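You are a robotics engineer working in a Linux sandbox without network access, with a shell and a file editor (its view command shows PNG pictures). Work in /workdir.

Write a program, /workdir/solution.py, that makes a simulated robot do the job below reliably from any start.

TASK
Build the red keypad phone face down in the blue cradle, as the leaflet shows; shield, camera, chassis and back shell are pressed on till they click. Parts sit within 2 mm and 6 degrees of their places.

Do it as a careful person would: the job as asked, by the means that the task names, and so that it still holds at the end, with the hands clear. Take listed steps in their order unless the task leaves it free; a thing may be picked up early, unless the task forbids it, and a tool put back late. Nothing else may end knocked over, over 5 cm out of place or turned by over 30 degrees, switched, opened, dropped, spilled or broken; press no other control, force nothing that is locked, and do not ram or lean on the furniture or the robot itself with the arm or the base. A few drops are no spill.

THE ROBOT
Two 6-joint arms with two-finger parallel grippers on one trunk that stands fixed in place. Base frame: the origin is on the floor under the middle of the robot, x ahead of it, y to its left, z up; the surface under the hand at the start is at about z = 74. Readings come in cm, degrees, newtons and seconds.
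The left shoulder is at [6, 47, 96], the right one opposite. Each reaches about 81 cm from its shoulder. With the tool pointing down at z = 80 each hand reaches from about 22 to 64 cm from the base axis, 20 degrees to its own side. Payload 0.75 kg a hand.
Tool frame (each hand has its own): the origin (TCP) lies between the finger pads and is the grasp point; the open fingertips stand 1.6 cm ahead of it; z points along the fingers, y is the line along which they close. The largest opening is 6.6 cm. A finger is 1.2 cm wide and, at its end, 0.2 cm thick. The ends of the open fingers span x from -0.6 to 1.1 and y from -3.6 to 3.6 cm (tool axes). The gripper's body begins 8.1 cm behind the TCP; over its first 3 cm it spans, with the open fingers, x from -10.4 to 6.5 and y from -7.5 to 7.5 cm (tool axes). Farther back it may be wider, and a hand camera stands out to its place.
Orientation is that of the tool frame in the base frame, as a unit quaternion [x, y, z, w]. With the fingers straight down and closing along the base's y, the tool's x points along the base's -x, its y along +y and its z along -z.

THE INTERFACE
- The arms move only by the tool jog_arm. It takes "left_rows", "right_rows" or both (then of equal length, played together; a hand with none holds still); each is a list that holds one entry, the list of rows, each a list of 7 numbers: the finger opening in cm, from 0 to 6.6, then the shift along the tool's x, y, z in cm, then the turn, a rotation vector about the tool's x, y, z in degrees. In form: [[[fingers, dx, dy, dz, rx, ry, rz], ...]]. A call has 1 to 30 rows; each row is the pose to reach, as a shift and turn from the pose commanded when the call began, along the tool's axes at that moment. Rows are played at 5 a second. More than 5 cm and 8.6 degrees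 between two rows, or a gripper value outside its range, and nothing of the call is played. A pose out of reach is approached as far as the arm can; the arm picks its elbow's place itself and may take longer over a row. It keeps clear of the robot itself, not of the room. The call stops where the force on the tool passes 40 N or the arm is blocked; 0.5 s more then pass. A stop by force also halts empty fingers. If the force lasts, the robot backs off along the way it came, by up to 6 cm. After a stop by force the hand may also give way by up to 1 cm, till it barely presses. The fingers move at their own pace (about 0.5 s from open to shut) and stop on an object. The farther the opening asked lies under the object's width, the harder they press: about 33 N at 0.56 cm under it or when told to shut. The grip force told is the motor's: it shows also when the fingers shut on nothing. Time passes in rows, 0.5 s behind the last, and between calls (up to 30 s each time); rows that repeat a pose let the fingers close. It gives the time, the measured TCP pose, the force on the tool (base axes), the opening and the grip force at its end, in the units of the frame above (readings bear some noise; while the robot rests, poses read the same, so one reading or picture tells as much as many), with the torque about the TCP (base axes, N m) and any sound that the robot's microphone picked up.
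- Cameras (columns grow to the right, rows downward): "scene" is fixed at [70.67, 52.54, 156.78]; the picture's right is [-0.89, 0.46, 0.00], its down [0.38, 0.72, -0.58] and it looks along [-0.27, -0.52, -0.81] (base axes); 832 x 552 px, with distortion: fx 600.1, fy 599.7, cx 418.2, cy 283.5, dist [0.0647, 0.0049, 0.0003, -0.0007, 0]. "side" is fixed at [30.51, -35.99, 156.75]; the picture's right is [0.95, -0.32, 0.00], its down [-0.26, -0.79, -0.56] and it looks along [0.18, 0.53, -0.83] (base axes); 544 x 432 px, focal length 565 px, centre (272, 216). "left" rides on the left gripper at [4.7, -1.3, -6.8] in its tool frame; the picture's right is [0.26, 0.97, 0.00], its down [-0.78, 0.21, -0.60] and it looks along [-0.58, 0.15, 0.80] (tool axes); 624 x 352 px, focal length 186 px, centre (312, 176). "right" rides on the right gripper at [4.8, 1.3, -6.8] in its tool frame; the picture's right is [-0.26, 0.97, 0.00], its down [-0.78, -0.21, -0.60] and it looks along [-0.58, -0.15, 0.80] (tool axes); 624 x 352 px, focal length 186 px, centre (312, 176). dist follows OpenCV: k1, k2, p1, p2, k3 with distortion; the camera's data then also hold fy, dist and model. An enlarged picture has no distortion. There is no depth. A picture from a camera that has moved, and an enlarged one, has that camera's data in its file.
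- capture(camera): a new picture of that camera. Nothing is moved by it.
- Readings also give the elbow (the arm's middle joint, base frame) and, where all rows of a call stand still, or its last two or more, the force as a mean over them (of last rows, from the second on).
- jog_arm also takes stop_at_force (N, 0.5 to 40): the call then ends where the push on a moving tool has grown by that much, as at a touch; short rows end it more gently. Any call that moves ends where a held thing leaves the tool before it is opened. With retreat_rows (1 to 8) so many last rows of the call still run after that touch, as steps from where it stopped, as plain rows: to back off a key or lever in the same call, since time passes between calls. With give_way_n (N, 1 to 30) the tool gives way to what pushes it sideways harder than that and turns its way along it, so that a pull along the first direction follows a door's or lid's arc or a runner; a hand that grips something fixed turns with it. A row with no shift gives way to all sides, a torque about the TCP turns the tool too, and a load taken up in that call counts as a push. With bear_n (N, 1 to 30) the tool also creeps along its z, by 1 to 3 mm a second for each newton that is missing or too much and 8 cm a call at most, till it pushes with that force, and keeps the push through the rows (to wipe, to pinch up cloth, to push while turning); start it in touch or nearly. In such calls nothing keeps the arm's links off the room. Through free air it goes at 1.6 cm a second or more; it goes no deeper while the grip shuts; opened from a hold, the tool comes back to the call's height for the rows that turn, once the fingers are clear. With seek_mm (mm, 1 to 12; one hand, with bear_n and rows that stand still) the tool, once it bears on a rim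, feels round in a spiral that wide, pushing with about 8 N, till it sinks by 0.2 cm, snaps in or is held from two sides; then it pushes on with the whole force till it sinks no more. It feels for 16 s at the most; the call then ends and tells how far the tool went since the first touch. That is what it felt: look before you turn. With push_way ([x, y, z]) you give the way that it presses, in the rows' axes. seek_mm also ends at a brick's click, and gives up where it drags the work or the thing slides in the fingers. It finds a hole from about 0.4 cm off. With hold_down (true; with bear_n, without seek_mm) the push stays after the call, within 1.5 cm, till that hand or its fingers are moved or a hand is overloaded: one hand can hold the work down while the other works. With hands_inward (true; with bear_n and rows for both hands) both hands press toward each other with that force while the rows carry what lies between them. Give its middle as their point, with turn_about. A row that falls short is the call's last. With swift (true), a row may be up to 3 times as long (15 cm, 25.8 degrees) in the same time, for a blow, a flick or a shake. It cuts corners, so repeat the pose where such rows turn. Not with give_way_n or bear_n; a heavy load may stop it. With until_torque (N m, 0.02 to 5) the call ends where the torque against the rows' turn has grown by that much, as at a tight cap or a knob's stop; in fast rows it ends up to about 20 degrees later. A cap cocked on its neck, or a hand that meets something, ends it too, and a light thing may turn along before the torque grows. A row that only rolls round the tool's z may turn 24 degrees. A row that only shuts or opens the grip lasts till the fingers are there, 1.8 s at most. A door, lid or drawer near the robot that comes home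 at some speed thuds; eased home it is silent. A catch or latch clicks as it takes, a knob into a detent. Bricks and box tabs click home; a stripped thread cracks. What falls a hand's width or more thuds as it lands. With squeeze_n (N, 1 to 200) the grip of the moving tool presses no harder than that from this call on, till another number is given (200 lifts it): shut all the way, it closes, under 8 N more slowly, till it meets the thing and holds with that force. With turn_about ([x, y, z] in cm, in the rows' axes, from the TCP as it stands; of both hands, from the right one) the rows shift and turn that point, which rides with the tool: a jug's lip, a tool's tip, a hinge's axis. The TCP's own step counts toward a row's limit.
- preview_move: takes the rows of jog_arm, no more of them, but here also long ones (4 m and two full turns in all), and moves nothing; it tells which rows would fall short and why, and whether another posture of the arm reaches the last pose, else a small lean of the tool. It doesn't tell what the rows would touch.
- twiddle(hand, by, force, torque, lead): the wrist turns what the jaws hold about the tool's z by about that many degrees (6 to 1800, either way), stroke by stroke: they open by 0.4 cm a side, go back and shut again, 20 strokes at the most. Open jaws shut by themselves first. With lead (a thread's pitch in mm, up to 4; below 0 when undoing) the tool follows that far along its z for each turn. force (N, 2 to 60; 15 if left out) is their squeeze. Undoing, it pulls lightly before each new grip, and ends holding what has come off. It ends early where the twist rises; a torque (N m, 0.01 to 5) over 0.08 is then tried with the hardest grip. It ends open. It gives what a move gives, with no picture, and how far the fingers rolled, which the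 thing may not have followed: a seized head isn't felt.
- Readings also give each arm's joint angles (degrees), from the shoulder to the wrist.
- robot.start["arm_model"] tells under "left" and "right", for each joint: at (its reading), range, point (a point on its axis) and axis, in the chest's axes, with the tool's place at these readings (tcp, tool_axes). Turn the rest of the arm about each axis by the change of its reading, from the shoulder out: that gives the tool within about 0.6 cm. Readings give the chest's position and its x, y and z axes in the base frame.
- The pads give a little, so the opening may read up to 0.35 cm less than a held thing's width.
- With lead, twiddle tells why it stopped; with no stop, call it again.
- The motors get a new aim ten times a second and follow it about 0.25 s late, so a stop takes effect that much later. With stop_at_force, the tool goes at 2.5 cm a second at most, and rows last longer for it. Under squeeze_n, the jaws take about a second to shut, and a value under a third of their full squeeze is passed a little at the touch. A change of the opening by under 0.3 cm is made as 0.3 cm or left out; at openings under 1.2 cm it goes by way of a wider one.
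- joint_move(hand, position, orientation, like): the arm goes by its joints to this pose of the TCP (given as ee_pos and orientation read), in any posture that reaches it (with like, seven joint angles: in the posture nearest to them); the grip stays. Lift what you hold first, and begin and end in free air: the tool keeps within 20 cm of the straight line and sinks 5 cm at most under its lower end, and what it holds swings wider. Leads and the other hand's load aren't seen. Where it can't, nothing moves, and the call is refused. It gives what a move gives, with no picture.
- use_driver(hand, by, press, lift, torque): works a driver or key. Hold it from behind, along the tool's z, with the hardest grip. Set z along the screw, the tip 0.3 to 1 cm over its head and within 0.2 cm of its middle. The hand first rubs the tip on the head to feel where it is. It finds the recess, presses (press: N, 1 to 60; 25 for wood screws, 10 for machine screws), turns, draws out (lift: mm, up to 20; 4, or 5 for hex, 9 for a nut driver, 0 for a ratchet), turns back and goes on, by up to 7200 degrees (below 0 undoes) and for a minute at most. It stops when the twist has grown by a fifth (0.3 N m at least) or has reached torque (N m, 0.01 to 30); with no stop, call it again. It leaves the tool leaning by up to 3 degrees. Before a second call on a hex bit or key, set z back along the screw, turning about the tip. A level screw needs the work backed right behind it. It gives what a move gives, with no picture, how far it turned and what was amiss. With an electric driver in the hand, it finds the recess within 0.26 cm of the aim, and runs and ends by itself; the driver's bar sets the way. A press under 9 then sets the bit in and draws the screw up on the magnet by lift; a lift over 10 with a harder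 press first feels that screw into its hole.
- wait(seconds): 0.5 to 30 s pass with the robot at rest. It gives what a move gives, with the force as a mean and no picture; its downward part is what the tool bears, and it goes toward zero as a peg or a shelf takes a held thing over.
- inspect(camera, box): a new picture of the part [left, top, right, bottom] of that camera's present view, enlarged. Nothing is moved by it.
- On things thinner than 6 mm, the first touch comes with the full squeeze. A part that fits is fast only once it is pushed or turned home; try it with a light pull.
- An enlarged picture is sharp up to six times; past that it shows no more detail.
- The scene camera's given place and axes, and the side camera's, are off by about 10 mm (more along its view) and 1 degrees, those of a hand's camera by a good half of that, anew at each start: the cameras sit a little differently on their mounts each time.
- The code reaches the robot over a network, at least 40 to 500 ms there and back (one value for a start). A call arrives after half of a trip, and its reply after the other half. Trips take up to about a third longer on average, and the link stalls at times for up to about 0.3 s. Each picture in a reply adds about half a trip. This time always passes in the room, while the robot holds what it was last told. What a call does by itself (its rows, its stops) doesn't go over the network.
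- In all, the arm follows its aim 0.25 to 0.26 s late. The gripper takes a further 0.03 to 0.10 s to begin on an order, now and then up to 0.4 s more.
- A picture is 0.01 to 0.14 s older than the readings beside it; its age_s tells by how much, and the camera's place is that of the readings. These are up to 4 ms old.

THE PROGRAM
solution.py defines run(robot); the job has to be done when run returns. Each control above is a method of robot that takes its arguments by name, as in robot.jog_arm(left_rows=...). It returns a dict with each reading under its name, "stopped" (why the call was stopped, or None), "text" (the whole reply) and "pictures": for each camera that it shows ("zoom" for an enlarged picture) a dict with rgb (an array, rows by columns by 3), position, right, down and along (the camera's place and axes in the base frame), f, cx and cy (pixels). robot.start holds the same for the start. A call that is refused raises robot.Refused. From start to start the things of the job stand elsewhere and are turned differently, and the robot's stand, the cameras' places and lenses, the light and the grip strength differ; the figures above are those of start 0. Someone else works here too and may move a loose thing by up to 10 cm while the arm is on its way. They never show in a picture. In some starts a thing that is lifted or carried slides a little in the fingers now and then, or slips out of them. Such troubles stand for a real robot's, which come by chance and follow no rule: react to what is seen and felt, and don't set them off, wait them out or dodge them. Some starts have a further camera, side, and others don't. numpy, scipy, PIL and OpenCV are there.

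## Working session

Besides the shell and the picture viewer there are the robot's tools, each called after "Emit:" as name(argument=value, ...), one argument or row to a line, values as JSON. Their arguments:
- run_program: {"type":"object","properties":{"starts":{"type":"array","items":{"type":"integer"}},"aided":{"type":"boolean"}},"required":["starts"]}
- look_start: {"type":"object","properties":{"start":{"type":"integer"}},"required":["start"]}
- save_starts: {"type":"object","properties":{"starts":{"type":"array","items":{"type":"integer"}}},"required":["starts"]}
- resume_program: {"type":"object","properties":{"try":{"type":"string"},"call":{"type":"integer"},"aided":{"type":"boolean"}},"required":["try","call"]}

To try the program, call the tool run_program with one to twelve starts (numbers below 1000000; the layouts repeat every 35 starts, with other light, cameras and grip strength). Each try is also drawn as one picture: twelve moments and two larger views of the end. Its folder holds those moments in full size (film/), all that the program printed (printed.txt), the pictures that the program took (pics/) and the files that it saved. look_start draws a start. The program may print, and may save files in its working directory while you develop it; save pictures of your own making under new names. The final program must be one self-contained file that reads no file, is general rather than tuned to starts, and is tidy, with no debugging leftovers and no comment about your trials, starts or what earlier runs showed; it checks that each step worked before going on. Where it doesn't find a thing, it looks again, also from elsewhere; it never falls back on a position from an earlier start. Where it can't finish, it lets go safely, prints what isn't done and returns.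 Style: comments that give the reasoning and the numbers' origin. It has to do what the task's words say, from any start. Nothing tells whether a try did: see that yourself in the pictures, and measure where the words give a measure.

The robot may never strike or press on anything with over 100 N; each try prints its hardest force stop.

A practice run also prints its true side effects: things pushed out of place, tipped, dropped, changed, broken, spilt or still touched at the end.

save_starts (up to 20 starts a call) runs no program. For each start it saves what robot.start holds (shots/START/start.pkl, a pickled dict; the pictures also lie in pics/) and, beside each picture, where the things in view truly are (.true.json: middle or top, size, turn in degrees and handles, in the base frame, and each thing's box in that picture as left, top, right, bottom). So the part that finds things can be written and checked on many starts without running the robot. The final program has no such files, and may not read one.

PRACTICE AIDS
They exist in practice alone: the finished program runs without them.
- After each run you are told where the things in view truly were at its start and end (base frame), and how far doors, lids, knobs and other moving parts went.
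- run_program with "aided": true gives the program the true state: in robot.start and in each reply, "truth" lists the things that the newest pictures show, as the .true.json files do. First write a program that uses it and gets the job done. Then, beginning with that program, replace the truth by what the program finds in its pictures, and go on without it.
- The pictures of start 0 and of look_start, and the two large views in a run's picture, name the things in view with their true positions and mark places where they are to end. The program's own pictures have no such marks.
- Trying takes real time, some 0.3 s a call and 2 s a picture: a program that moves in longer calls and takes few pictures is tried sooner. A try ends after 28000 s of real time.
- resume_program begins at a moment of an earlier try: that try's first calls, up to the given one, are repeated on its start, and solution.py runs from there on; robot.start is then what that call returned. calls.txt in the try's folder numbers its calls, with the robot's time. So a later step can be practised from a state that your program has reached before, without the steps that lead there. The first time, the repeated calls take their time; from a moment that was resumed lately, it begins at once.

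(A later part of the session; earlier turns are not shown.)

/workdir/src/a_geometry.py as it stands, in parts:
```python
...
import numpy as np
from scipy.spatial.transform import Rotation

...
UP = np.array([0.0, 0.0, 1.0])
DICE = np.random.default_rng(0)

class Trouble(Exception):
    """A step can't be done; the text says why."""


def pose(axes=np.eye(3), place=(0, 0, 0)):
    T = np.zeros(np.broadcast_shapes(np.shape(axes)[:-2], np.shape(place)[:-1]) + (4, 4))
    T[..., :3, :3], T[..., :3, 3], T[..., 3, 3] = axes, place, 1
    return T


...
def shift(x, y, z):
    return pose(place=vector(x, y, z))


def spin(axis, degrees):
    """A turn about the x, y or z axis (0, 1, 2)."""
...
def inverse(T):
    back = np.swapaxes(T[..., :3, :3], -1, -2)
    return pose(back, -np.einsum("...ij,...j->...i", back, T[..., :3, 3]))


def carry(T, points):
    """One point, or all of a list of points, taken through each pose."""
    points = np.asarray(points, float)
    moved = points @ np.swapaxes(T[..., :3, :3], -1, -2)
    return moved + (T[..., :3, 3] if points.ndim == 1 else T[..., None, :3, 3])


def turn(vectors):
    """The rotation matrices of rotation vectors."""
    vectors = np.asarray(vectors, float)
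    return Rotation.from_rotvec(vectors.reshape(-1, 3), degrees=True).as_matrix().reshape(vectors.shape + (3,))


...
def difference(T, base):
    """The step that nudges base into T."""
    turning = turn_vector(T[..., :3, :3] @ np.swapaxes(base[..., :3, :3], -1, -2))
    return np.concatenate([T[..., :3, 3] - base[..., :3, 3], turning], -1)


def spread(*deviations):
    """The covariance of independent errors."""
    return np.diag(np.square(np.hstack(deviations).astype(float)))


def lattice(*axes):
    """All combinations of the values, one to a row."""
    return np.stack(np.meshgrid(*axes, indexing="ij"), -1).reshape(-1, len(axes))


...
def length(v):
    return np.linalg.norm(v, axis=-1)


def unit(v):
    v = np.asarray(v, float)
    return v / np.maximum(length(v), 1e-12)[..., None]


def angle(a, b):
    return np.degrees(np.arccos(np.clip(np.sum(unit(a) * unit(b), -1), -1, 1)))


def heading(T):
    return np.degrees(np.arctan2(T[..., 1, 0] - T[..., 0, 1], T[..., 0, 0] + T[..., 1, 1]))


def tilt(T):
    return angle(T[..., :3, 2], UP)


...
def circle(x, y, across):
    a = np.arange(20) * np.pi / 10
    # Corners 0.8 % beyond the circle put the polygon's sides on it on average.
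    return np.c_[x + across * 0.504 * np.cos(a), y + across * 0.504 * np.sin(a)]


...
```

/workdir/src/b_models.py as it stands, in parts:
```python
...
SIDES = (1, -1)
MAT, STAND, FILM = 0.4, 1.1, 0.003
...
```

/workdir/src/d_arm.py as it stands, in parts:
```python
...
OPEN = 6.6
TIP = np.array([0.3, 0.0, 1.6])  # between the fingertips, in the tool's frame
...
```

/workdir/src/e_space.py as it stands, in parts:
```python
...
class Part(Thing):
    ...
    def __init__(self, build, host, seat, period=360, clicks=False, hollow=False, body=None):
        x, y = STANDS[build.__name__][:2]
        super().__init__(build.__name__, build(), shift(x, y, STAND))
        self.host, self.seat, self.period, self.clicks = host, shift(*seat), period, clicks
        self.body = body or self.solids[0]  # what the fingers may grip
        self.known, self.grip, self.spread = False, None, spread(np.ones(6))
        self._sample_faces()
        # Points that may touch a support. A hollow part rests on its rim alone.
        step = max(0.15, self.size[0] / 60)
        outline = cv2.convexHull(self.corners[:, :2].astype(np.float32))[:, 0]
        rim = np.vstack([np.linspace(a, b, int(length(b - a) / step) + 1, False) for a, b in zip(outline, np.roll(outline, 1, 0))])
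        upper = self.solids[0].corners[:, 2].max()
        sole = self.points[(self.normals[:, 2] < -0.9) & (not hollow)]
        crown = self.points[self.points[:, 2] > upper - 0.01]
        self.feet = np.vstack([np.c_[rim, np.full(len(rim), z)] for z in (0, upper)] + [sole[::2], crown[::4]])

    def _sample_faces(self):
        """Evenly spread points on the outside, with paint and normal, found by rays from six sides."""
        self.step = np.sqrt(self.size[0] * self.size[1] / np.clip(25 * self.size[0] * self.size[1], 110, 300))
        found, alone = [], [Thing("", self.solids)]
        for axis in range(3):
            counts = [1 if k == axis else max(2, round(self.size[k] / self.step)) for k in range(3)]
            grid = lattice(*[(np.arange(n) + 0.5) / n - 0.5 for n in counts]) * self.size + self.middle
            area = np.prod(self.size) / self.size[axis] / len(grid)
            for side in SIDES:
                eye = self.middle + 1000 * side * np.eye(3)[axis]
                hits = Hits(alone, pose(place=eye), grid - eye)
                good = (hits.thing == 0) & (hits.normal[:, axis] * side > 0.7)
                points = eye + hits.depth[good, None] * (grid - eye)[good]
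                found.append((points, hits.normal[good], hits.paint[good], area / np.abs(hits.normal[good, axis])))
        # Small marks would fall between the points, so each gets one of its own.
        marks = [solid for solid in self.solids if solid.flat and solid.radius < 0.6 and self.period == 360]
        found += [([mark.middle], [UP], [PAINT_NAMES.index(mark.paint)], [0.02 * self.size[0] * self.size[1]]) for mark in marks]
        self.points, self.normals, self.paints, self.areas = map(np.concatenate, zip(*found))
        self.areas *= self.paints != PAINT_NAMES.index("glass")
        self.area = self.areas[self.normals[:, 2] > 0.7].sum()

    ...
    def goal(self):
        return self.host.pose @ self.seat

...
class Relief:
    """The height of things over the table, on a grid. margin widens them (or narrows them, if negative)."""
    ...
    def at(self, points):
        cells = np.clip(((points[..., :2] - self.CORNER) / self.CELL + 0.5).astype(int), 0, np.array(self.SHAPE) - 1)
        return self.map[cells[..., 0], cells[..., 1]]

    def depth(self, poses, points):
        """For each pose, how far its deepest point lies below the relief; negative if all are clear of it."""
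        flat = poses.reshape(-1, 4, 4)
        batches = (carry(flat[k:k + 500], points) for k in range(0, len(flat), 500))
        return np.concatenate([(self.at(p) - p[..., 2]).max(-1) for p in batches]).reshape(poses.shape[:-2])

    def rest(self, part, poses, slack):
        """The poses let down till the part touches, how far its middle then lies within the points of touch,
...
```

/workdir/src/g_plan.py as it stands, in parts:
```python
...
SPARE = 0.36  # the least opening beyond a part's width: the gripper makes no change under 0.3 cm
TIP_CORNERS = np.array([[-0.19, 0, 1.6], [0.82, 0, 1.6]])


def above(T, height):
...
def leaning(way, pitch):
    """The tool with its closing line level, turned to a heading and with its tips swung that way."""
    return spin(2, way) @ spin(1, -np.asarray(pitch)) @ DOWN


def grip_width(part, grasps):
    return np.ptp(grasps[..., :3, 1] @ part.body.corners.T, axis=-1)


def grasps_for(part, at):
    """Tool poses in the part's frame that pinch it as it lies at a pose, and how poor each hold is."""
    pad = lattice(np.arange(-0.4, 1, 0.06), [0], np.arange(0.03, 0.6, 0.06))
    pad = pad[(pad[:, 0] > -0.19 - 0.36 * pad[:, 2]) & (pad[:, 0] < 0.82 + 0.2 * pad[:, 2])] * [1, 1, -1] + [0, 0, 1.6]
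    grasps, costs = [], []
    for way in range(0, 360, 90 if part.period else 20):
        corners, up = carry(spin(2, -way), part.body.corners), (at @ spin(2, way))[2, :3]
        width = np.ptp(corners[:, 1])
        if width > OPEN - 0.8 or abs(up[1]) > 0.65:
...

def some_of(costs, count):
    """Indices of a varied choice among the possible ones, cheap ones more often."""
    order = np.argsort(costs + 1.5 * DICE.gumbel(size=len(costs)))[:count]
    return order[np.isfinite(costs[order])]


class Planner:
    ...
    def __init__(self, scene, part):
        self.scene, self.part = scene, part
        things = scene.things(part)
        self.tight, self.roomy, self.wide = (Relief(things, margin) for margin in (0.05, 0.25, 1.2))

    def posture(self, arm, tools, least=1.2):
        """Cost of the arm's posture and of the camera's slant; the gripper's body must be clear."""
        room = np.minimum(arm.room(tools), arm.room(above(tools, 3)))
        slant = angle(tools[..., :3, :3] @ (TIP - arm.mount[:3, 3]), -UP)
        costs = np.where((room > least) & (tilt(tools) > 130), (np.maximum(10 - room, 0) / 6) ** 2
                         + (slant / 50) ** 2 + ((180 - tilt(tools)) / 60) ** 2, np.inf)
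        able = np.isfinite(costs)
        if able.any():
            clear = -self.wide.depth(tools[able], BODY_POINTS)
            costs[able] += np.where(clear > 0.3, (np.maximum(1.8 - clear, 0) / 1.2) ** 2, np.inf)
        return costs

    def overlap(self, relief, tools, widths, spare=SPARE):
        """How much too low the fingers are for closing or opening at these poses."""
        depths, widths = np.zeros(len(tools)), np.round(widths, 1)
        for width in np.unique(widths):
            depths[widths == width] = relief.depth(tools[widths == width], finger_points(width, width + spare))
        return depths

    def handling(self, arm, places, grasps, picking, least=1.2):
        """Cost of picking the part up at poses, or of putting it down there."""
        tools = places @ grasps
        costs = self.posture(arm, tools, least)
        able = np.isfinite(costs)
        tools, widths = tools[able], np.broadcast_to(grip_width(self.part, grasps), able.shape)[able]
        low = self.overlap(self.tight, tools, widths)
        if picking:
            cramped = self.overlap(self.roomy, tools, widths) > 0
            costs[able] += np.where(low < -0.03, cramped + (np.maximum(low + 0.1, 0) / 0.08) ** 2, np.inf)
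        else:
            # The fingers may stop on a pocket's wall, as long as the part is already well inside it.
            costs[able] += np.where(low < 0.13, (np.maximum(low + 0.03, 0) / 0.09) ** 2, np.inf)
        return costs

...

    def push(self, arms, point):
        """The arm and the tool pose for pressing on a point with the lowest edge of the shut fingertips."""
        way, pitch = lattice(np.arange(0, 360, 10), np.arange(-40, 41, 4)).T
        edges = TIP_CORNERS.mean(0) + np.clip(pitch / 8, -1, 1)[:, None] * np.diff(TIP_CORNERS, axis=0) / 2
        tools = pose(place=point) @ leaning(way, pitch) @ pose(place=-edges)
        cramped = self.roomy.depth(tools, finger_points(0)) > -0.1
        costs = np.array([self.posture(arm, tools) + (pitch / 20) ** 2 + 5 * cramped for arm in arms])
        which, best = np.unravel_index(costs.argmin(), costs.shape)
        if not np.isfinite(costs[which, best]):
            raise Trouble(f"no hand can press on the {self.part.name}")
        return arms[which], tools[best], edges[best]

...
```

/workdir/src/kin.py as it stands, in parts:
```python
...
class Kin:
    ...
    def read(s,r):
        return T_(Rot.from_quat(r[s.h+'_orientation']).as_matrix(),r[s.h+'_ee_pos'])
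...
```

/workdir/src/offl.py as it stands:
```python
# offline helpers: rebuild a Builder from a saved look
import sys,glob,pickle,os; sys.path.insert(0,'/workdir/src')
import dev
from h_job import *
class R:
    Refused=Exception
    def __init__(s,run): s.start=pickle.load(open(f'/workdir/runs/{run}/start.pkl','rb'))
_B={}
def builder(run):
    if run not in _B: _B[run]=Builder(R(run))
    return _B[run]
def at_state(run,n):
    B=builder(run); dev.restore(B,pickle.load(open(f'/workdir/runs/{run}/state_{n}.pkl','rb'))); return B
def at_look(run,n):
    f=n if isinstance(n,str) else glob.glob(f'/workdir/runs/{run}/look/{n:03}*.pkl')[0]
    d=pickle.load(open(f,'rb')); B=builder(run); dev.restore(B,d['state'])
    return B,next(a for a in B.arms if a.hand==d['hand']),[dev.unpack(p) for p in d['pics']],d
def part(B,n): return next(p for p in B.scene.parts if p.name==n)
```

```bash
cd /workdir && cp -r src src_bak1 && python3 - <<'EOF'
p='src/a_geometry.py'; s=open(p).read()
s=s.replace("from scipy.spatial.transform import Rotation","from scipy.spatial import ConvexHull\nfrom scipy.spatial.transform import Rotation")
s=s.replace('''class Trouble(Exception):
    """A step can't be done; the text says why."""
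''','''class Trouble(Exception):
    """A step can't be done; the text says why."""


class Stopped(Exception):
    """The robot has cut a move short: the hand has met something, or a part has slipped out of it."""
''')
open(p,'w').write(s)

p='src/e_space.py'; s=open(p).read()
s=s.replace('''        self.known, self.grip, self.spread = False, None, spread(np.ones(6))
''','''        self.hull, self.small = self.corners[ConvexHull(self.corners).vertices], self.size[0] < 3
        self.known, self.grip, self.spread = False, None, spread(np.ones(6))
''')
s=s.replace("if solid.flat and solid.radius < 0.6 and self.period == 360]","if solid.flat and solid.radius < min(0.6, self.size[0] / 8)]")
open(p,'w').write(s)

p='src/g_plan.py'; s=open(p).read()
a=s.index('def grasps_for'); b=s.index('def some_of')
s=s[:a]+'''def grasps_for(part, at, rough=False):
    """Tool poses in the part's frame that pinch it as it lies at a pose, and how poor each hold is. A proper hold is
    square to two of its sides. A rough one closes in any level direction, to get the part out of a corner."""
    pad = lattice(np.arange(-0.4, 1, 0.06), [0], np.arange(0.03, 0.6, 0.06))
    pad = pad[(pad[:, 0] > -0.19 - 0.36 * pad[:, 2]) & (pad[:, 0] < 0.82 + 0.2 * pad[:, 2])] * [1, 1, -1] + [0, 0, 1.6]
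    ways = spin(2, np.arange(0, 360, 90 if part.period and not rough else 20))
    grasps, costs = [np.zeros((0, 4, 4))], [np.zeros(0)]
    for way in pose(at[:3, :3].T) @ ways if rough else ways:
        corners, up = carry(inverse(way), part.hull if rough else part.body.corners), (at @ way)[2, :3]
        if np.ptp(corners[:, 1]) > OPEN - 0.8 or abs(up[1]) > 0.65:
            continue
        # The flat stretch of the side that a finger meets, and its outline as seen along the closing line, with up up.
        side = corners if rough else corners[corners[:, 1] > corners[:, 1].max() - 0.05]
        level = spin(1, np.degrees(np.arctan2(up[0], up[2])))
        outline = carry(inverse(level), side)
        low, high = outline.min(0), outline.max(0)
        half = max((high[0] - low[0]) / 2 - 0.3, 0.15)
        deepest = high[2] - carry(inverse(level), corners)[:, 2].min()
        bites = [bite for bite in (0.17, 0.22, 0.28, 0.35, 0.45, 0.6, 0.8, 1.1) if bite < deepest + 0.05]
        pitch, bite, along = lattice(np.arange(-44, 53, 4), bites, np.linspace(-half, half, 2 * int(half / 0.9) + 3)).T
        tools = leaning(0, pitch)
        tools[:, 2, 3] = high[2] - bite - carry(tools, TIP_CORNERS)[..., 2].min(1)
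        pads = carry(tools, pad)
        low_enough = pads[..., 2] < high[2]
        tools[:, 0, 3] = (low[0] + high[0]) / 2 + along - np.sum(pads[..., 0] * low_enough, 1) / low_enough.sum(1)
        middle = (corners.min(0) + corners.max(0)) / 2
        tools = shift(0, middle[1], 0) @ level @ tools
        pads = carry(tools, pad)[..., ::2]
        touch = np.all((pads > side.min(0)[::2]) & (pads < side.max(0)[::2]), -1)
        area = touch.sum(1) * 0.06 ** 2
        lever = np.sum((pads[..., 0] - middle[0]) * touch, 1) / np.maximum(touch.sum(1), 1)
        aside = touch @ (pad[:, 0] - TIP[0]) / np.maximum(touch.sum(1), 1)
        cost = 1.5 * np.log(0.2 / np.clip(area, 1e-3, 0.2)) + (lever / min(4, part.size[0] / 1.5)) ** 2
        cost += np.minimum((aside / 0.17) ** 2, 3 + np.abs(aside) / 0.17) + (up[1] / 0.3) ** 2
        grasps.append((way @ tools)[area > 0.03])
        costs.append(cost[area > 0.03])
    return np.concatenate(grasps), np.concatenate(costs)


'''+s[b:]
s=s.replace('''    return np.ptp(grasps[..., :3, 1] @ part.body.corners.T, axis=-1)
''','''    return np.ptp(grasps[..., :3, 1] @ (part.hull if part.small else part.body.corners).T, axis=-1)


def is_square(part, grasps):
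    """Whether the fingers close on two opposite sides of the part."""
    line = np.abs(grasps[..., :3, 1])
    return (line[..., 2] < 0.12) & ((line[..., :2].min(-1) < 0.12) | (part.period == 0))
''')
s=s.replace("(tilt(tools) > 130)","(tilt(tools) > 126)")
a=s.index('    def handling'); b=s.index('    def push')
s=s[:a]+'''    def handling(self, arm, places, grasps, fall, least=1.2):
        """Cost of picking the part up at poses or, where it may be let fall by so many cm, of putting it down there."""
        tools = places @ grasps
        costs = self.posture(arm, tools, least)
        able = np.isfinite(costs)
        tools, widths = tools[able], np.broadcast_to(grip_width(self.part, grasps), able.shape)[able]
        low = self.overlap(self.tight, tools, widths)
        if fall:
            costs[able] += np.where(low < fall, (np.maximum(low + 0.03, 0) / (0.36 * fall)) ** 2, np.inf)
        else:
            cramped = self.overlap(self.roomy, tools, widths) > 0
            costs[able] += np.where(low < self.graze, cramped + (np.clip(low + 0.1, 0, 0.3) / 0.08) ** 2, np.inf)
        return costs

    def seating(self, arm, grasps, least=1.2):
        """For each grasp: the cost of setting the part in its place, and the best way to offer it.
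        The fingers may stop on a pocket's wall, as long as the part has reached the wall's sloping rim by then."""
        offers, costs = self.part.offers()
        costs = costs[:, None] + self.handling(arm, self.part.goal() @ offers[:, None], grasps, 0.25, least)
        return np.where(is_square(self.part, grasps), costs.min(0), np.inf), offers[costs.argmin(0)]

    def spots(self, count):
        """Free places on the mats and the empty stands where the part would lie flat and firmly."""
        part, tries = self.part, 1500
        places = shift(DICE.uniform(-9, 11, tries), DICE.uniform(7, 26, tries) * DICE.choice(SIDES, tries), 0)
        places = places @ spin(2, DICE.uniform(-180, 180, tries))
        places, margin, _ = map(np.concatenate, zip(*(self.bare.rest(part, some, 0.03) for some in np.split(places, 10))))
        places = places[(margin > 0.2 * part.size[:2].min()) & (np.abs(places[:, 2, 3] - (MAT + STAND) / 2) < 0.36)]
        if part.small:
            # A small part may topple as it is let go, so the ground must be level all round.
            around = self.bare.at(carry(places, np.c_[circle(0, 0, 1.2 + part.size[0]), np.zeros(20)]))
            places = places[np.ptp(around, axis=1) < 0.01]
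        return places[(self.wide if part.small else self.roomy).depth(places, part.hull * 1.05) < 0.03][:count]

    def turnings(self, grasps):
        """For each of some leans of the hand and each grasp: how the part would be held over level ground,
        the quarter turns that it would still lack to be upright once let go, and the cost."""
        part, pitches = self.part, np.arange(-44, 53, 2)[:, None]
        attitudes = leaning(0, pitches) @ pose(np.swapaxes(grasps[:, :3, :3], 1, 2))
        up, slope = attitudes[..., 2, :3], tilt(attitudes)
        # It stays on its side while its middle is over that side; 7 degrees are kept in hand for the jolt.
        across = np.ptp(unit(up * [1, 1, 0] + [1e-6, 0, 0]) @ part.hull.T, axis=-1)
        reach = np.degrees(np.arctan(np.ptp(part.solids[0].corners[:, 2]) / across))
        lacking = sum(0.5 + 0.5 * np.tanh((slope + 7 - limit) / 6) for limit in (90 - reach, 90 + reach))
        askew = np.abs(slope - 90 * np.round(lacking))
        tips = np.einsum("pgi,gki->pgk", up, carry(grasps, TIP_CORNERS)).min(-1)
        fall = np.maximum((up @ part.hull.T).min(-1) - tips, 0)
        costs = TURN * lacking + (askew * max(1.5, part.size[0]) / 30) ** 2 + (fall / 0.3) ** 2 + ((pitches - 4) / 37) ** 6
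        return attitudes, np.round(lacking), costs

    def grounded(self, attitudes):
        """The part in these attitudes, with its middle over the origin and its lowest point on the ground."""
        middles, lowest = carry(attitudes, self.part.middle), carry(attitudes, self.part.hull)[..., 2].min(-1)
        return shift(-middles[..., 0], -middles[..., 1], -lowest) @ attitudes

    def onward(self, arms, places):
        """The least cost of the next handling, if the part rests at these poses with one and the same face up."""
        face = tuple(np.round(places[0, 2, :3], 1) + 0)
        if face not in self.sequels:
            grasps, holds = grasps_for(self.part, places[0])
            if face[2] < 0.9 and len(grasps):
                holds = holds + self.turnings(grasps)[2].min(0)
            self.sequels[face] = []
            for arm in arms:
                few = some_of(holds, 6000 // len(self.part.offers()[0]))
                costs = holds[few] + (self.seating(arm, grasps[few])[0] if face[2] > 0.9 else 0)
                chosen = some_of(costs, 60)
                self.sequels[face].append((arm, grasps[few][chosen], costs[chosen]))
        costs = [np.min(costs + self.handling(arm, places[:, None], grasps, 0), 1, initial=np.inf)
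                 for arm, grasps, costs in self.sequels[face]]
        return np.minimum(np.min(costs, 0), TURN * (1.75 - face[2]))

    def detour(self, arms, choices):
        """The best way to lay the part down for a fresh hold, for a part that is askew or out of one arm's reach.
        choices holds (arm, grasps, costs); the answer is (cost, arm, grasp, place)."""
        options = [(arm, grasps, costs, *self.turnings(grasps)) for arm, grasps, costs in choices]
        best = (np.inf, None, None, None)
        for attempt in range(6):
            spots = self.spots(80)
            for arm, grasps, costs, attitudes, lacking, turning in options * (len(spots) > 0):
                # Later rounds also try cheaper turns, which may be the only ones that the arm can make.
                lean, hold = np.unravel_index(some_of((costs + turning).ravel() / 3 ** (attempt // 2), 70), turning.shape)
                held = attitudes[lean, hold]
                places = spots[:, None] @ self.grounded(spin(2, -heading(held)) @ held)
                totals = costs[hold] + turning[lean, hold] + self.handling(arm, places, grasps[hold], 0.7)
                chosen, totals = totals.argmin(1), totals.min(1)
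                places, turns = places[np.arange(len(spots)), chosen], lacking[lean, hold][chosen, None]
                # The face that will come to lie on top, and the pose once the part has tipped there.
                faces = np.where(turns == 1, unit(places[:, 2, :3] * [1, 1, 0]), (1 - turns) * UP)
                normals = np.einsum("nij,nj->ni", places[:, :3, :3], faces)
                tipped = pose(turn(unit(np.cross(normals, UP)) * angle(normals, UP)[:, None]) @ places[:, :3, :3])
                rests = pose(place=spots[:, :3, 3]) @ self.grounded(tipped)
                hopeful = totals < min(best[0], totals.min() + 12)
                for face in np.unique(np.round(faces[hopeful], 1), axis=0):
                    alike = np.flatnonzero(hopeful & (length(faces - face) < 0.1))
                    sums = totals[alike] + self.onward(arms, rests[alike])
                    if sums.min() < best[0]:
                        k = alike[sums.argmin()]
                        best = (sums.min(), arm, grasps[hold[chosen[k]]], places[k])
            if attempt and best[0] < min((costs + turning).min() for _, _, costs, _, _, turning in options) + 20:
                break
        return best

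    def first_hold(self, arms, shunned, bearable):
        """The arm and the grasp with which to pick the part up. shunned holds tool poses that have failed;
        a direct way to the part's place is taken if its cost is bearable. For a part that lies hemmed in,
        rough holds are tried as well, and at last those where a finger grazes something."""
        part, best = self.part, (np.inf, None, None)
        for rough, self.graze in ((False, -0.03), (True, -0.03), (False, 0.3), (True, 0.3)):
            grasps, holds = grasps_for(part, part.pose, rough)
            for tool in shunned:
                off = difference(part.pose @ grasps, tool)
                holds = holds + 4 * np.exp(-length(off[:, :3]) - length(off[:, 3:]) / 20)
            choices = []
            for arm in arms:
                costs = holds + 10 * rough + self.handling(arm, part.pose, grasps, 0)
                chosen = some_of(costs, 6000 // len(part.offers()[0]))
                if len(chosen):
                    totals = costs[chosen] + self.seating(arm, grasps[chosen])[0] + 99 * rough
                    best = min(best, (totals.min(), arm, grasps[chosen][totals.argmin()]), key=lambda entry: entry[0])
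                    able = some_of(costs, 3000)
                    choices.append((arm, grasps[able], costs[able]))
            if best[0] > bearable and choices:
                best = min(best, self.detour(arms, choices)[:3], key=lambda entry: entry[0])
            if np.isfinite(best[0]) and (rough or min(costs.min() for _, _, costs in choices or [(0, 0, np.zeros(1))]) < 14):
                break
        if not np.isfinite(best[0]):
            raise Trouble(f"no hand can take hold of the {part.name} where it lies")
        return best[1:]

'''+s[b:]
s=s.replace('''TIP_CORNERS = np.array([[-0.19, 0, 1.6], [0.82, 0, 1.6]])
''','''TIP_CORNERS = np.array([[-0.19, 0, 1.6], [0.82, 0, 1.6]])
TURN = 40  # the cost of each quarter turn that a part lacks to be upright, as each takes one more handling
''')
s=s.replace('''for margin in (0.05, 0.25, 1.2))
''','''for margin in (0.05, 0.25, 1.2))
        self.bare, self.graze, self.sequels = Relief([scene.bench]), -0.03, {}
''')
open(p,'w').write(s)
EOF
(timeout 560 ./py src/simplan.py small 1 40 > /tmp/o1 2>&1 &) ; timeout 560 ./py src/simplan.py small 2 40;  for i in $(seq 20); do pgrep -f simplan.py >/dev/null || break; sleep 5; done; cat /tmp/o1
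```

```text
22 29 [46.5  7. ] camera side [ 4.  -7.5  1. ] h-29  r16/5>lean134(-2,-11) r0/9>lean134(3,-11) l40/12>lean134(-6,10) l36/20>up(-6,10) l12/31 seat0
{1: 13, 2: 13, 3: 12, 4: 1, 5: 1} 61s
24 33 [51.5  2. ] earpiece down [2.7 5.  0.2] h-18  NOHOLD
{None: 1, 1: 13, 2: 15, 3: 11} 63s
```

```bash
cd /workdir && wc -l src/*.py
```

```text
   211 src/a_geometry.py
   185 src/b_models.py
   100 src/ba.py
    49 src/boot.py
   172 src/c_vision.py
   292 src/d_arm.py
   119 src/dev.py
   141 src/e_space.py
   326 src/f_scene.py
    37 src/fb.py
   254 src/g_plan.py
   296 src/h_job.py
    73 src/kin.py
     7 src/mv.py
    18 src/offl.py
    25 src/plot.py
    10 src/raw.py
     7 src/sheet.py
    11 src/show.py
    49 src/simplan.py
  2382 total
```

```bash
cd /workdir && cat src/h_job.py
```

```text
from g_plan import *

# ------------------------------------------------------------------ the job

HOVER = 3.0  # height from which a part or its place is first looked at closely
SQUEEZE = 14  # N; the parts weigh a few grams, and the pads sink in under a hard grip


class Builder:
    def __init__(self, robot):
        self.robot, self.scene = robot, Scene()
        self.arms = [Arm(robot, hand) for hand in ("left", "right")]
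        self.active = None
        self.fitted = set()

    # ---- getting about

    @staticmethod
    def parking(arm):
        """A pose of the base frame, high and near the shoulder, that leaves the bench to the other arm."""
        return pose(place=arm.linkage.shoulder + [19, -5 * arm.side, 6]) @ DOWN

    def travel(self, arm, joints):
        """Go by the joints, lifted just enough to clear everything, so that a part that slips has a short fall."""
        if self.active not in (None, arm):
            self.park()
        self.active = arm
        if arm.adrift:
            arm.straight(above(arm.tool, 2))
            arm.jump(above(arm.command, 1))
        path = np.linspace(arm.joints, joints, 25)
        tools = arm.tool_at(path)
        points = [BODY_POINTS, finger_points(arm.gap, arm.opening)[::4]]
        if arm.held:
            points.append(carry(arm.held.grip, arm.held.feet[::3]))
        lift = Relief(self.scene.things(), 1.2).depth(tools, np.vstack(points)) + 2
        # Rise and sink at 45 degrees at most between neighbouring points.
        lift = np.clip(np.max(lift - length(tools[:, None, :3, 3] - tools[:, :3, 3]), 1), 0, 25)
        up, down = above(tools[0], np.linspace(0, lift[0], 4)), above(tools[-1], np.linspace(lift[-1], 0, 4))
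        path = arm.joints_for(np.vstack([up[1:], above(tools, lift), down[1:]]))
        return arm.follow(np.clip(path, *(arm.linkage.limits + [1, -1]).T), 1.8 if arm.held else 2.5)

    def park(self):
        arm, self.active = self.active, None
        self.travel(arm, arm.linkage.backward(self.parking(arm)))
        self.active = None

    def find_bench(self, arm):
        """Calibrate an arm's camera, and find the bench from high above with it."""
        arm.base = shift(48, 4, 74)  # the middle of the stretch of table that both arms reach
        for attempt, (x, y, way) in enumerate(((33, 12, 0), (36, 18, -15), (30, 6, 15))):
            arm.jump(shift(x, y * arm.side, 103) @ leaning(180 + way * arm.side, -36))
            self.active = arm
            if arm.mount is arm.read_mount and calibrate_mount(arm) < 0.7:
                arm.mount = arm.read_mount
            elif self.scene.look(arm):
                return
        raise Trouble(f"the {arm.hand} camera does not find the cradle")

    # ---- finding parts

    def view(self, point, distance=17, whim=0.0):
        """Look at a point of the scene with whichever arm suits; gives the arm and its whole view."""
        planner = Planner(self.scene, None)
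        ready = [arm for arm in self.arms if arm.fixes]
        offers = [(*planner.viewpoint(arm, point, distance, whim), arm) for arm in ready]
        cost, tool, arm = min(offers, key=lambda offer: offer[0] + 2 * (offer[2] is not self.active))
        if not np.isfinite(cost):
            return arm, None
        arm.opening = OPEN
        self.travel(arm, arm.joints_for(tool))
        return arm, self.scene.look(arm)

    def hunt(self, part):
        """Find a part: first where it was last, then all over the bench, and once more from other sides."""
        last = part.centre() * [1, 1, 0] + MAT * UP
        stations = lattice([-15, -5, 6], np.arange(-24, 25, 12), [MAT])
        stations = stations[np.argsort(length(stations - last))]
        for number, point in enumerate([last, last, *stations, *stations]):
            arm, pictures = self.view(point, 17 if number != 1 else 14, 3 * (number == 1 or number > 16))
            if pictures and self.scene.find(arm, part, pictures[0]):
                return
        raise Trouble(f"the {part.name} is nowhere to be seen")

    def survey(self):
        """Find every part. Large ones come first, so that they aren't mistaken for small ones of their colour."""
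        for arm in self.arms:
            arm.jump(self.parking(arm))
        for arm in self.arms[::-1]:
            if self.active:
                self.park()
            self.find_bench(arm)
            own = [part for part in self.scene.parts if part.pose[1, 3] * arm.side > 0]
            for part in sorted(own, key=lambda part: -part.size[0] * part.size[1]):
                self.hunt(part)

    # ---- handling

    def sees(self, part):
        return self.scene.shares.get(part, 1) > 0.5

    def check(self, arm, part, across=None, placed=False):
        """A close look at a part; if it isn't quite where it should be, search around there. False if it has gone."""
        pictures = self.scene.look(arm, part.centre(), across or 2.2 + 0.6 * part.size[1])
        if pictures and self.scene.shares.get(part, 0) < 0.75:
            self.scene.refind(arm, part, pictures)
        if pictures and placed:
            self.scene.settle(arm, part, pictures)
        return bool(pictures) and self.sees(part)

    def sink(self, arm, tool, heights, within):
        """Go down over a pose by fine moves. At the last height, go on till the fingertips are within so many cm.
        False if they stay much farther off."""
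        goals = carry(tool, TIP) + np.outer([*heights, *heights[-1:] * 6], UP)
        for number, goal in enumerate(goals):
            miss = (carry(arm.tool, TIP) - goal) / (within * np.array([1, 1, 1.5 + 0.3 * heights[-1] / within]))
            if number >= len(heights) and length(miss) < 1 + 0.15 * (number - len(heights)):
                return True
            if not arm.edge(TIP, goal):
                return False
        return length(carry(arm.tool, TIP) - goals[-1]) < 3 * within

    def line_up(self, arm, tool, within):
        """Come down to 1.3 cm over a pose, again if need be, till the tool is turned as wanted within so many degrees."""
        for attempt in range(4):
            if attempt:
                arm.straight(above(tool, 2.5))
            arm.straight(above(tool, 1.3))
            if length(difference(tool, arm.tool)[3:]) < within:
                return

    def pick(self, arm, part, grasp):
        """Take a part and lift it. False if it was not where the grasp was planned for, or isn't held."""
        planned, width = part.pose, float(grip_width(part, grasp))
        arm.opening = OPEN
        self.travel(arm, arm.joints_for(above(part.pose @ grasp, HOVER)))
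        for stage in range(2):
            if not self.check(arm, part):
                part.known = False
                return False
            if length(carry(part.pose, part.body.corners) - carry(planned, part.body.corners)).max() > 0.25 + 0.02 * width:
                return False
            if stage == 0:
                planner, tool = Planner(self.scene, part), part.pose @ grasp
                spare = next((s for s in (1.1, 0.8, 0.55) if planner.overlap(planner.roomy, tool[None], [width], s) < 0), SPARE)
                arm.opening = min(width + spare, OPEN)
                self.line_up(arm, tool, 1.0)
        tool = part.pose @ grasp
        if not self.sink(arm, tool, (0.6, 0.2, 0), 0.05):
            arm.straight(above(arm.tool, 2))
            return False
        arm.grip(0, 1.2, squeeze_n=SQUEEZE)
        grip = inverse(arm.tool) @ part.pose
        if not width - 0.45 < arm.gap < width + 0.2:
            self.let_go(arm, part)
            return False
        # The fingers centre the part between them and turn it square to their tips.
        skew = np.degrees((grip[:3, :3] @ grasp[:3, 1])[0])
        squared = nudged(grip, [0, -carry(grip, part.body.middle)[1], 0, 0, 0, skew], TIP)
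        arm.held, part.grip, part.spread = part, squared, self.scene.LOOSE / 4
        arm.straight(above(arm.tool, 1.5))
        return self.holds(arm)

    def holds(self, arm, across=None):
        """Look at the held part, which updates its pose in the fingers. If it has gone, the hand is noted as empty."""
        part = arm.held
        arm.riders(arm.tool)
        if arm.gap > 0.25:
            self.check(arm, part, across)
            return True
        arm.held, part.grip, part.known = None, None, False
        return False

    def let_go(self, arm, part, opening=None):
        """Open a little and draw the hand up."""
        arm.riders(arm.tool)
        arm.grip(opening or arm.gap + 0.6)
        arm.held, part.grip, part.spread = None, None, self.scene.LOOSE
        arm.straight(above(arm.tool, 2.0), 0.5)

    def put(self, arm, part, place, precise):
        """Lower the held part to a pose and let it go; place gives the pose, which follows the latest look.
        False if the part has slipped so that the move must be planned anew."""
        planned = part.grip
        self.travel(arm, arm.joints_for(above(place() @ inverse(part.grip), HOVER)))
        for stage in range(3 if precise else 2):
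            if not self.holds(arm, 3 + 0.6 * part.size[1]):
                return False
            slip = difference(part.grip, planned)
            if length(slip[:3]) > 0.3 or length(slip[3:]) > 6:
                return False
            planner, tool = Planner(self.scene, part), place() @ inverse(part.grip)
            tool = above(tool, np.clip(planner.overlap(planner.tight, tool[None], [arm.gap])[0], 0, 0.3))
            if stage == 0:
                self.line_up(arm, tool, 0.6 if precise and part.size[0] > 4 else 1.2)
            elif stage == 1 and precise:
                self.sink(arm, tool, (0.9, 0.65), 0.1)
        # What is left of the tool's turn can't be mended now, so aim the part's middle rather than the fingertips.
        tool = pose(arm.tool[:3, :3], carry(tool @ part.grip, part.middle) - arm.tool[:3, :3] @ carry(part.grip, part.middle))
        self.sink(arm, tool, (0.45, 0.28) if precise else (0.6, 0.25), 0.035 if precise else 0.2)
        for height in (0.1, -0.02, -0.02, -0.04):
            arm.edge(TIP, carry(tool, TIP) + height * UP, touching=True)
            miss = carry(arm.tool, TIP) - carry(tool, TIP)
            if miss[2] < 0.06 and length(miss[:2]) < (0.1 if precise else 0.5):
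                break
        width = grip_width(part, inverse(part.grip))
        spare = next((s for s in (0.8, 0.55) if planner.overlap(planner.tight, tool[None], [width], s) < 0.02), SPARE)
        self.let_go(arm, part, max(width + spare, arm.gap + SPARE))
        arm.grip(min(width + 2.5, OPEN))
        # A part that isn't plainly in its place is sought afresh, from another side.
        part.known = precise and self.check(arm, part, placed=True) and self.seated(part)
        return True

    def deliver(self, arm, part, bearable):
        """Put the held part in its place or, if this hold won't do for that, where it can be taken afresh."""
        for _ in range(5):
            planner, grasp = Planner(self.scene, part), inverse(part.grip)
            costs, offers = planner.seating(arm, grasp[None], 0.3)
            if costs[0] < bearable:
                done = self.put(arm, part, lambda: part.goal() @ offers[0], True)
            else:
                cost, _, _, spot = planner.detour(self.arms, [(arm, grasp[None], np.zeros(1))])
                if not np.isfinite(cost):
                    break
                done = self.put(arm, part, lambda: spot, False)
            if done or not arm.held:
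                return
        raise Trouble(f"the {part.name} can't be put down as it is held")

    # ---- fitting

    def seated(self, part):
        """Whether a part lies in its place; one that clicks may still stand high or askew before it is pressed."""
        off = difference(part.pose, part.twin(part.goal(), part.pose))
        # The pockets leave 0.5 mm all round. A part that has caught on a wall, 1.3 mm high or more, lies at least
        # twice that far to one side, and slants by the wall's height over its own length.
        radius = part.size[:2].max() / 2
        aside = length(off[:2]) + 0.7 * radius * abs(np.radians(off[5]))
        slant = 1 + np.degrees((0.14 if part.clicks else 0.045) / radius)
        high = 0.35 if part.clicks else 0.1 + 0.15 / radius
        return bool(part.known and aside < (0.22 if part.clicks else 0.16) and abs(off[2]) < high and length(off[3:5]) < slant)

    def press(self, part):
        """Press on the middle of a part with the shut fingertips."""
        point = carry(part.pose, [0, 0, part.high[2]])
        arm, tool, edge = Planner(self.scene, part).push(self.arms, point)
        arm.opening = OPEN
        self.travel(arm, arm.joints_for(above(tool, HOVER)))
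        self.check(arm, part)
        arm.opening = 0
        tool = pose(place=carry(part.pose, [0, 0, part.high[2]]) - point) @ tool
        self.line_up(arm, tool, 2)
        if self.sink(arm, tool, (0.6, 0.25), 0.07):
            arm.edge(TIP, carry(tool, TIP), touching=True)
            arm.bear_down(edge, (12, 20, 27, 33))
        arm.straight(above(arm.tool, 3))
        arm.grip(OPEN)
        part.spread = self.scene.LOOSE
        self.check(arm, part, placed=True)

    def fit(self, part):
        """Bring one part into its place, by as many holds as it takes."""
        shunned, snaps = [], sum(arm.snaps for arm in self.arms)
        for attempt in range(12):
            if not part.known:
                self.hunt(part)
            if self.seated(part):
                for _ in range(2 * part.clicks):
                    if sum(arm.snaps for arm in self.arms) == snaps:
                        self.press(part)
                if not part.clicks or sum(arm.snaps for arm in self.arms) > snaps:
                    self.fitted.add(part)
                    return
            bearable = 9 + 4 * attempt
            arm, grasp = Planner(self.scene, part).first_hold(self.arms, shunned, bearable)
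            tool = part.pose @ grasp
            if self.pick(arm, part, grasp):
                self.deliver(arm, part, bearable + 3)
            else:
                shunned.append(tool)
        raise Trouble(f"the {part.name} does not go into its place")

    def build(self):
        self.survey()
        for part in self.scene.parts:
            self.fit(part)


def run(robot):
    builder = Builder(robot)
    try:
        builder.build()
    except Trouble as trouble:
        print("Not done:", trouble)
    if builder.active:
        builder.park()
```

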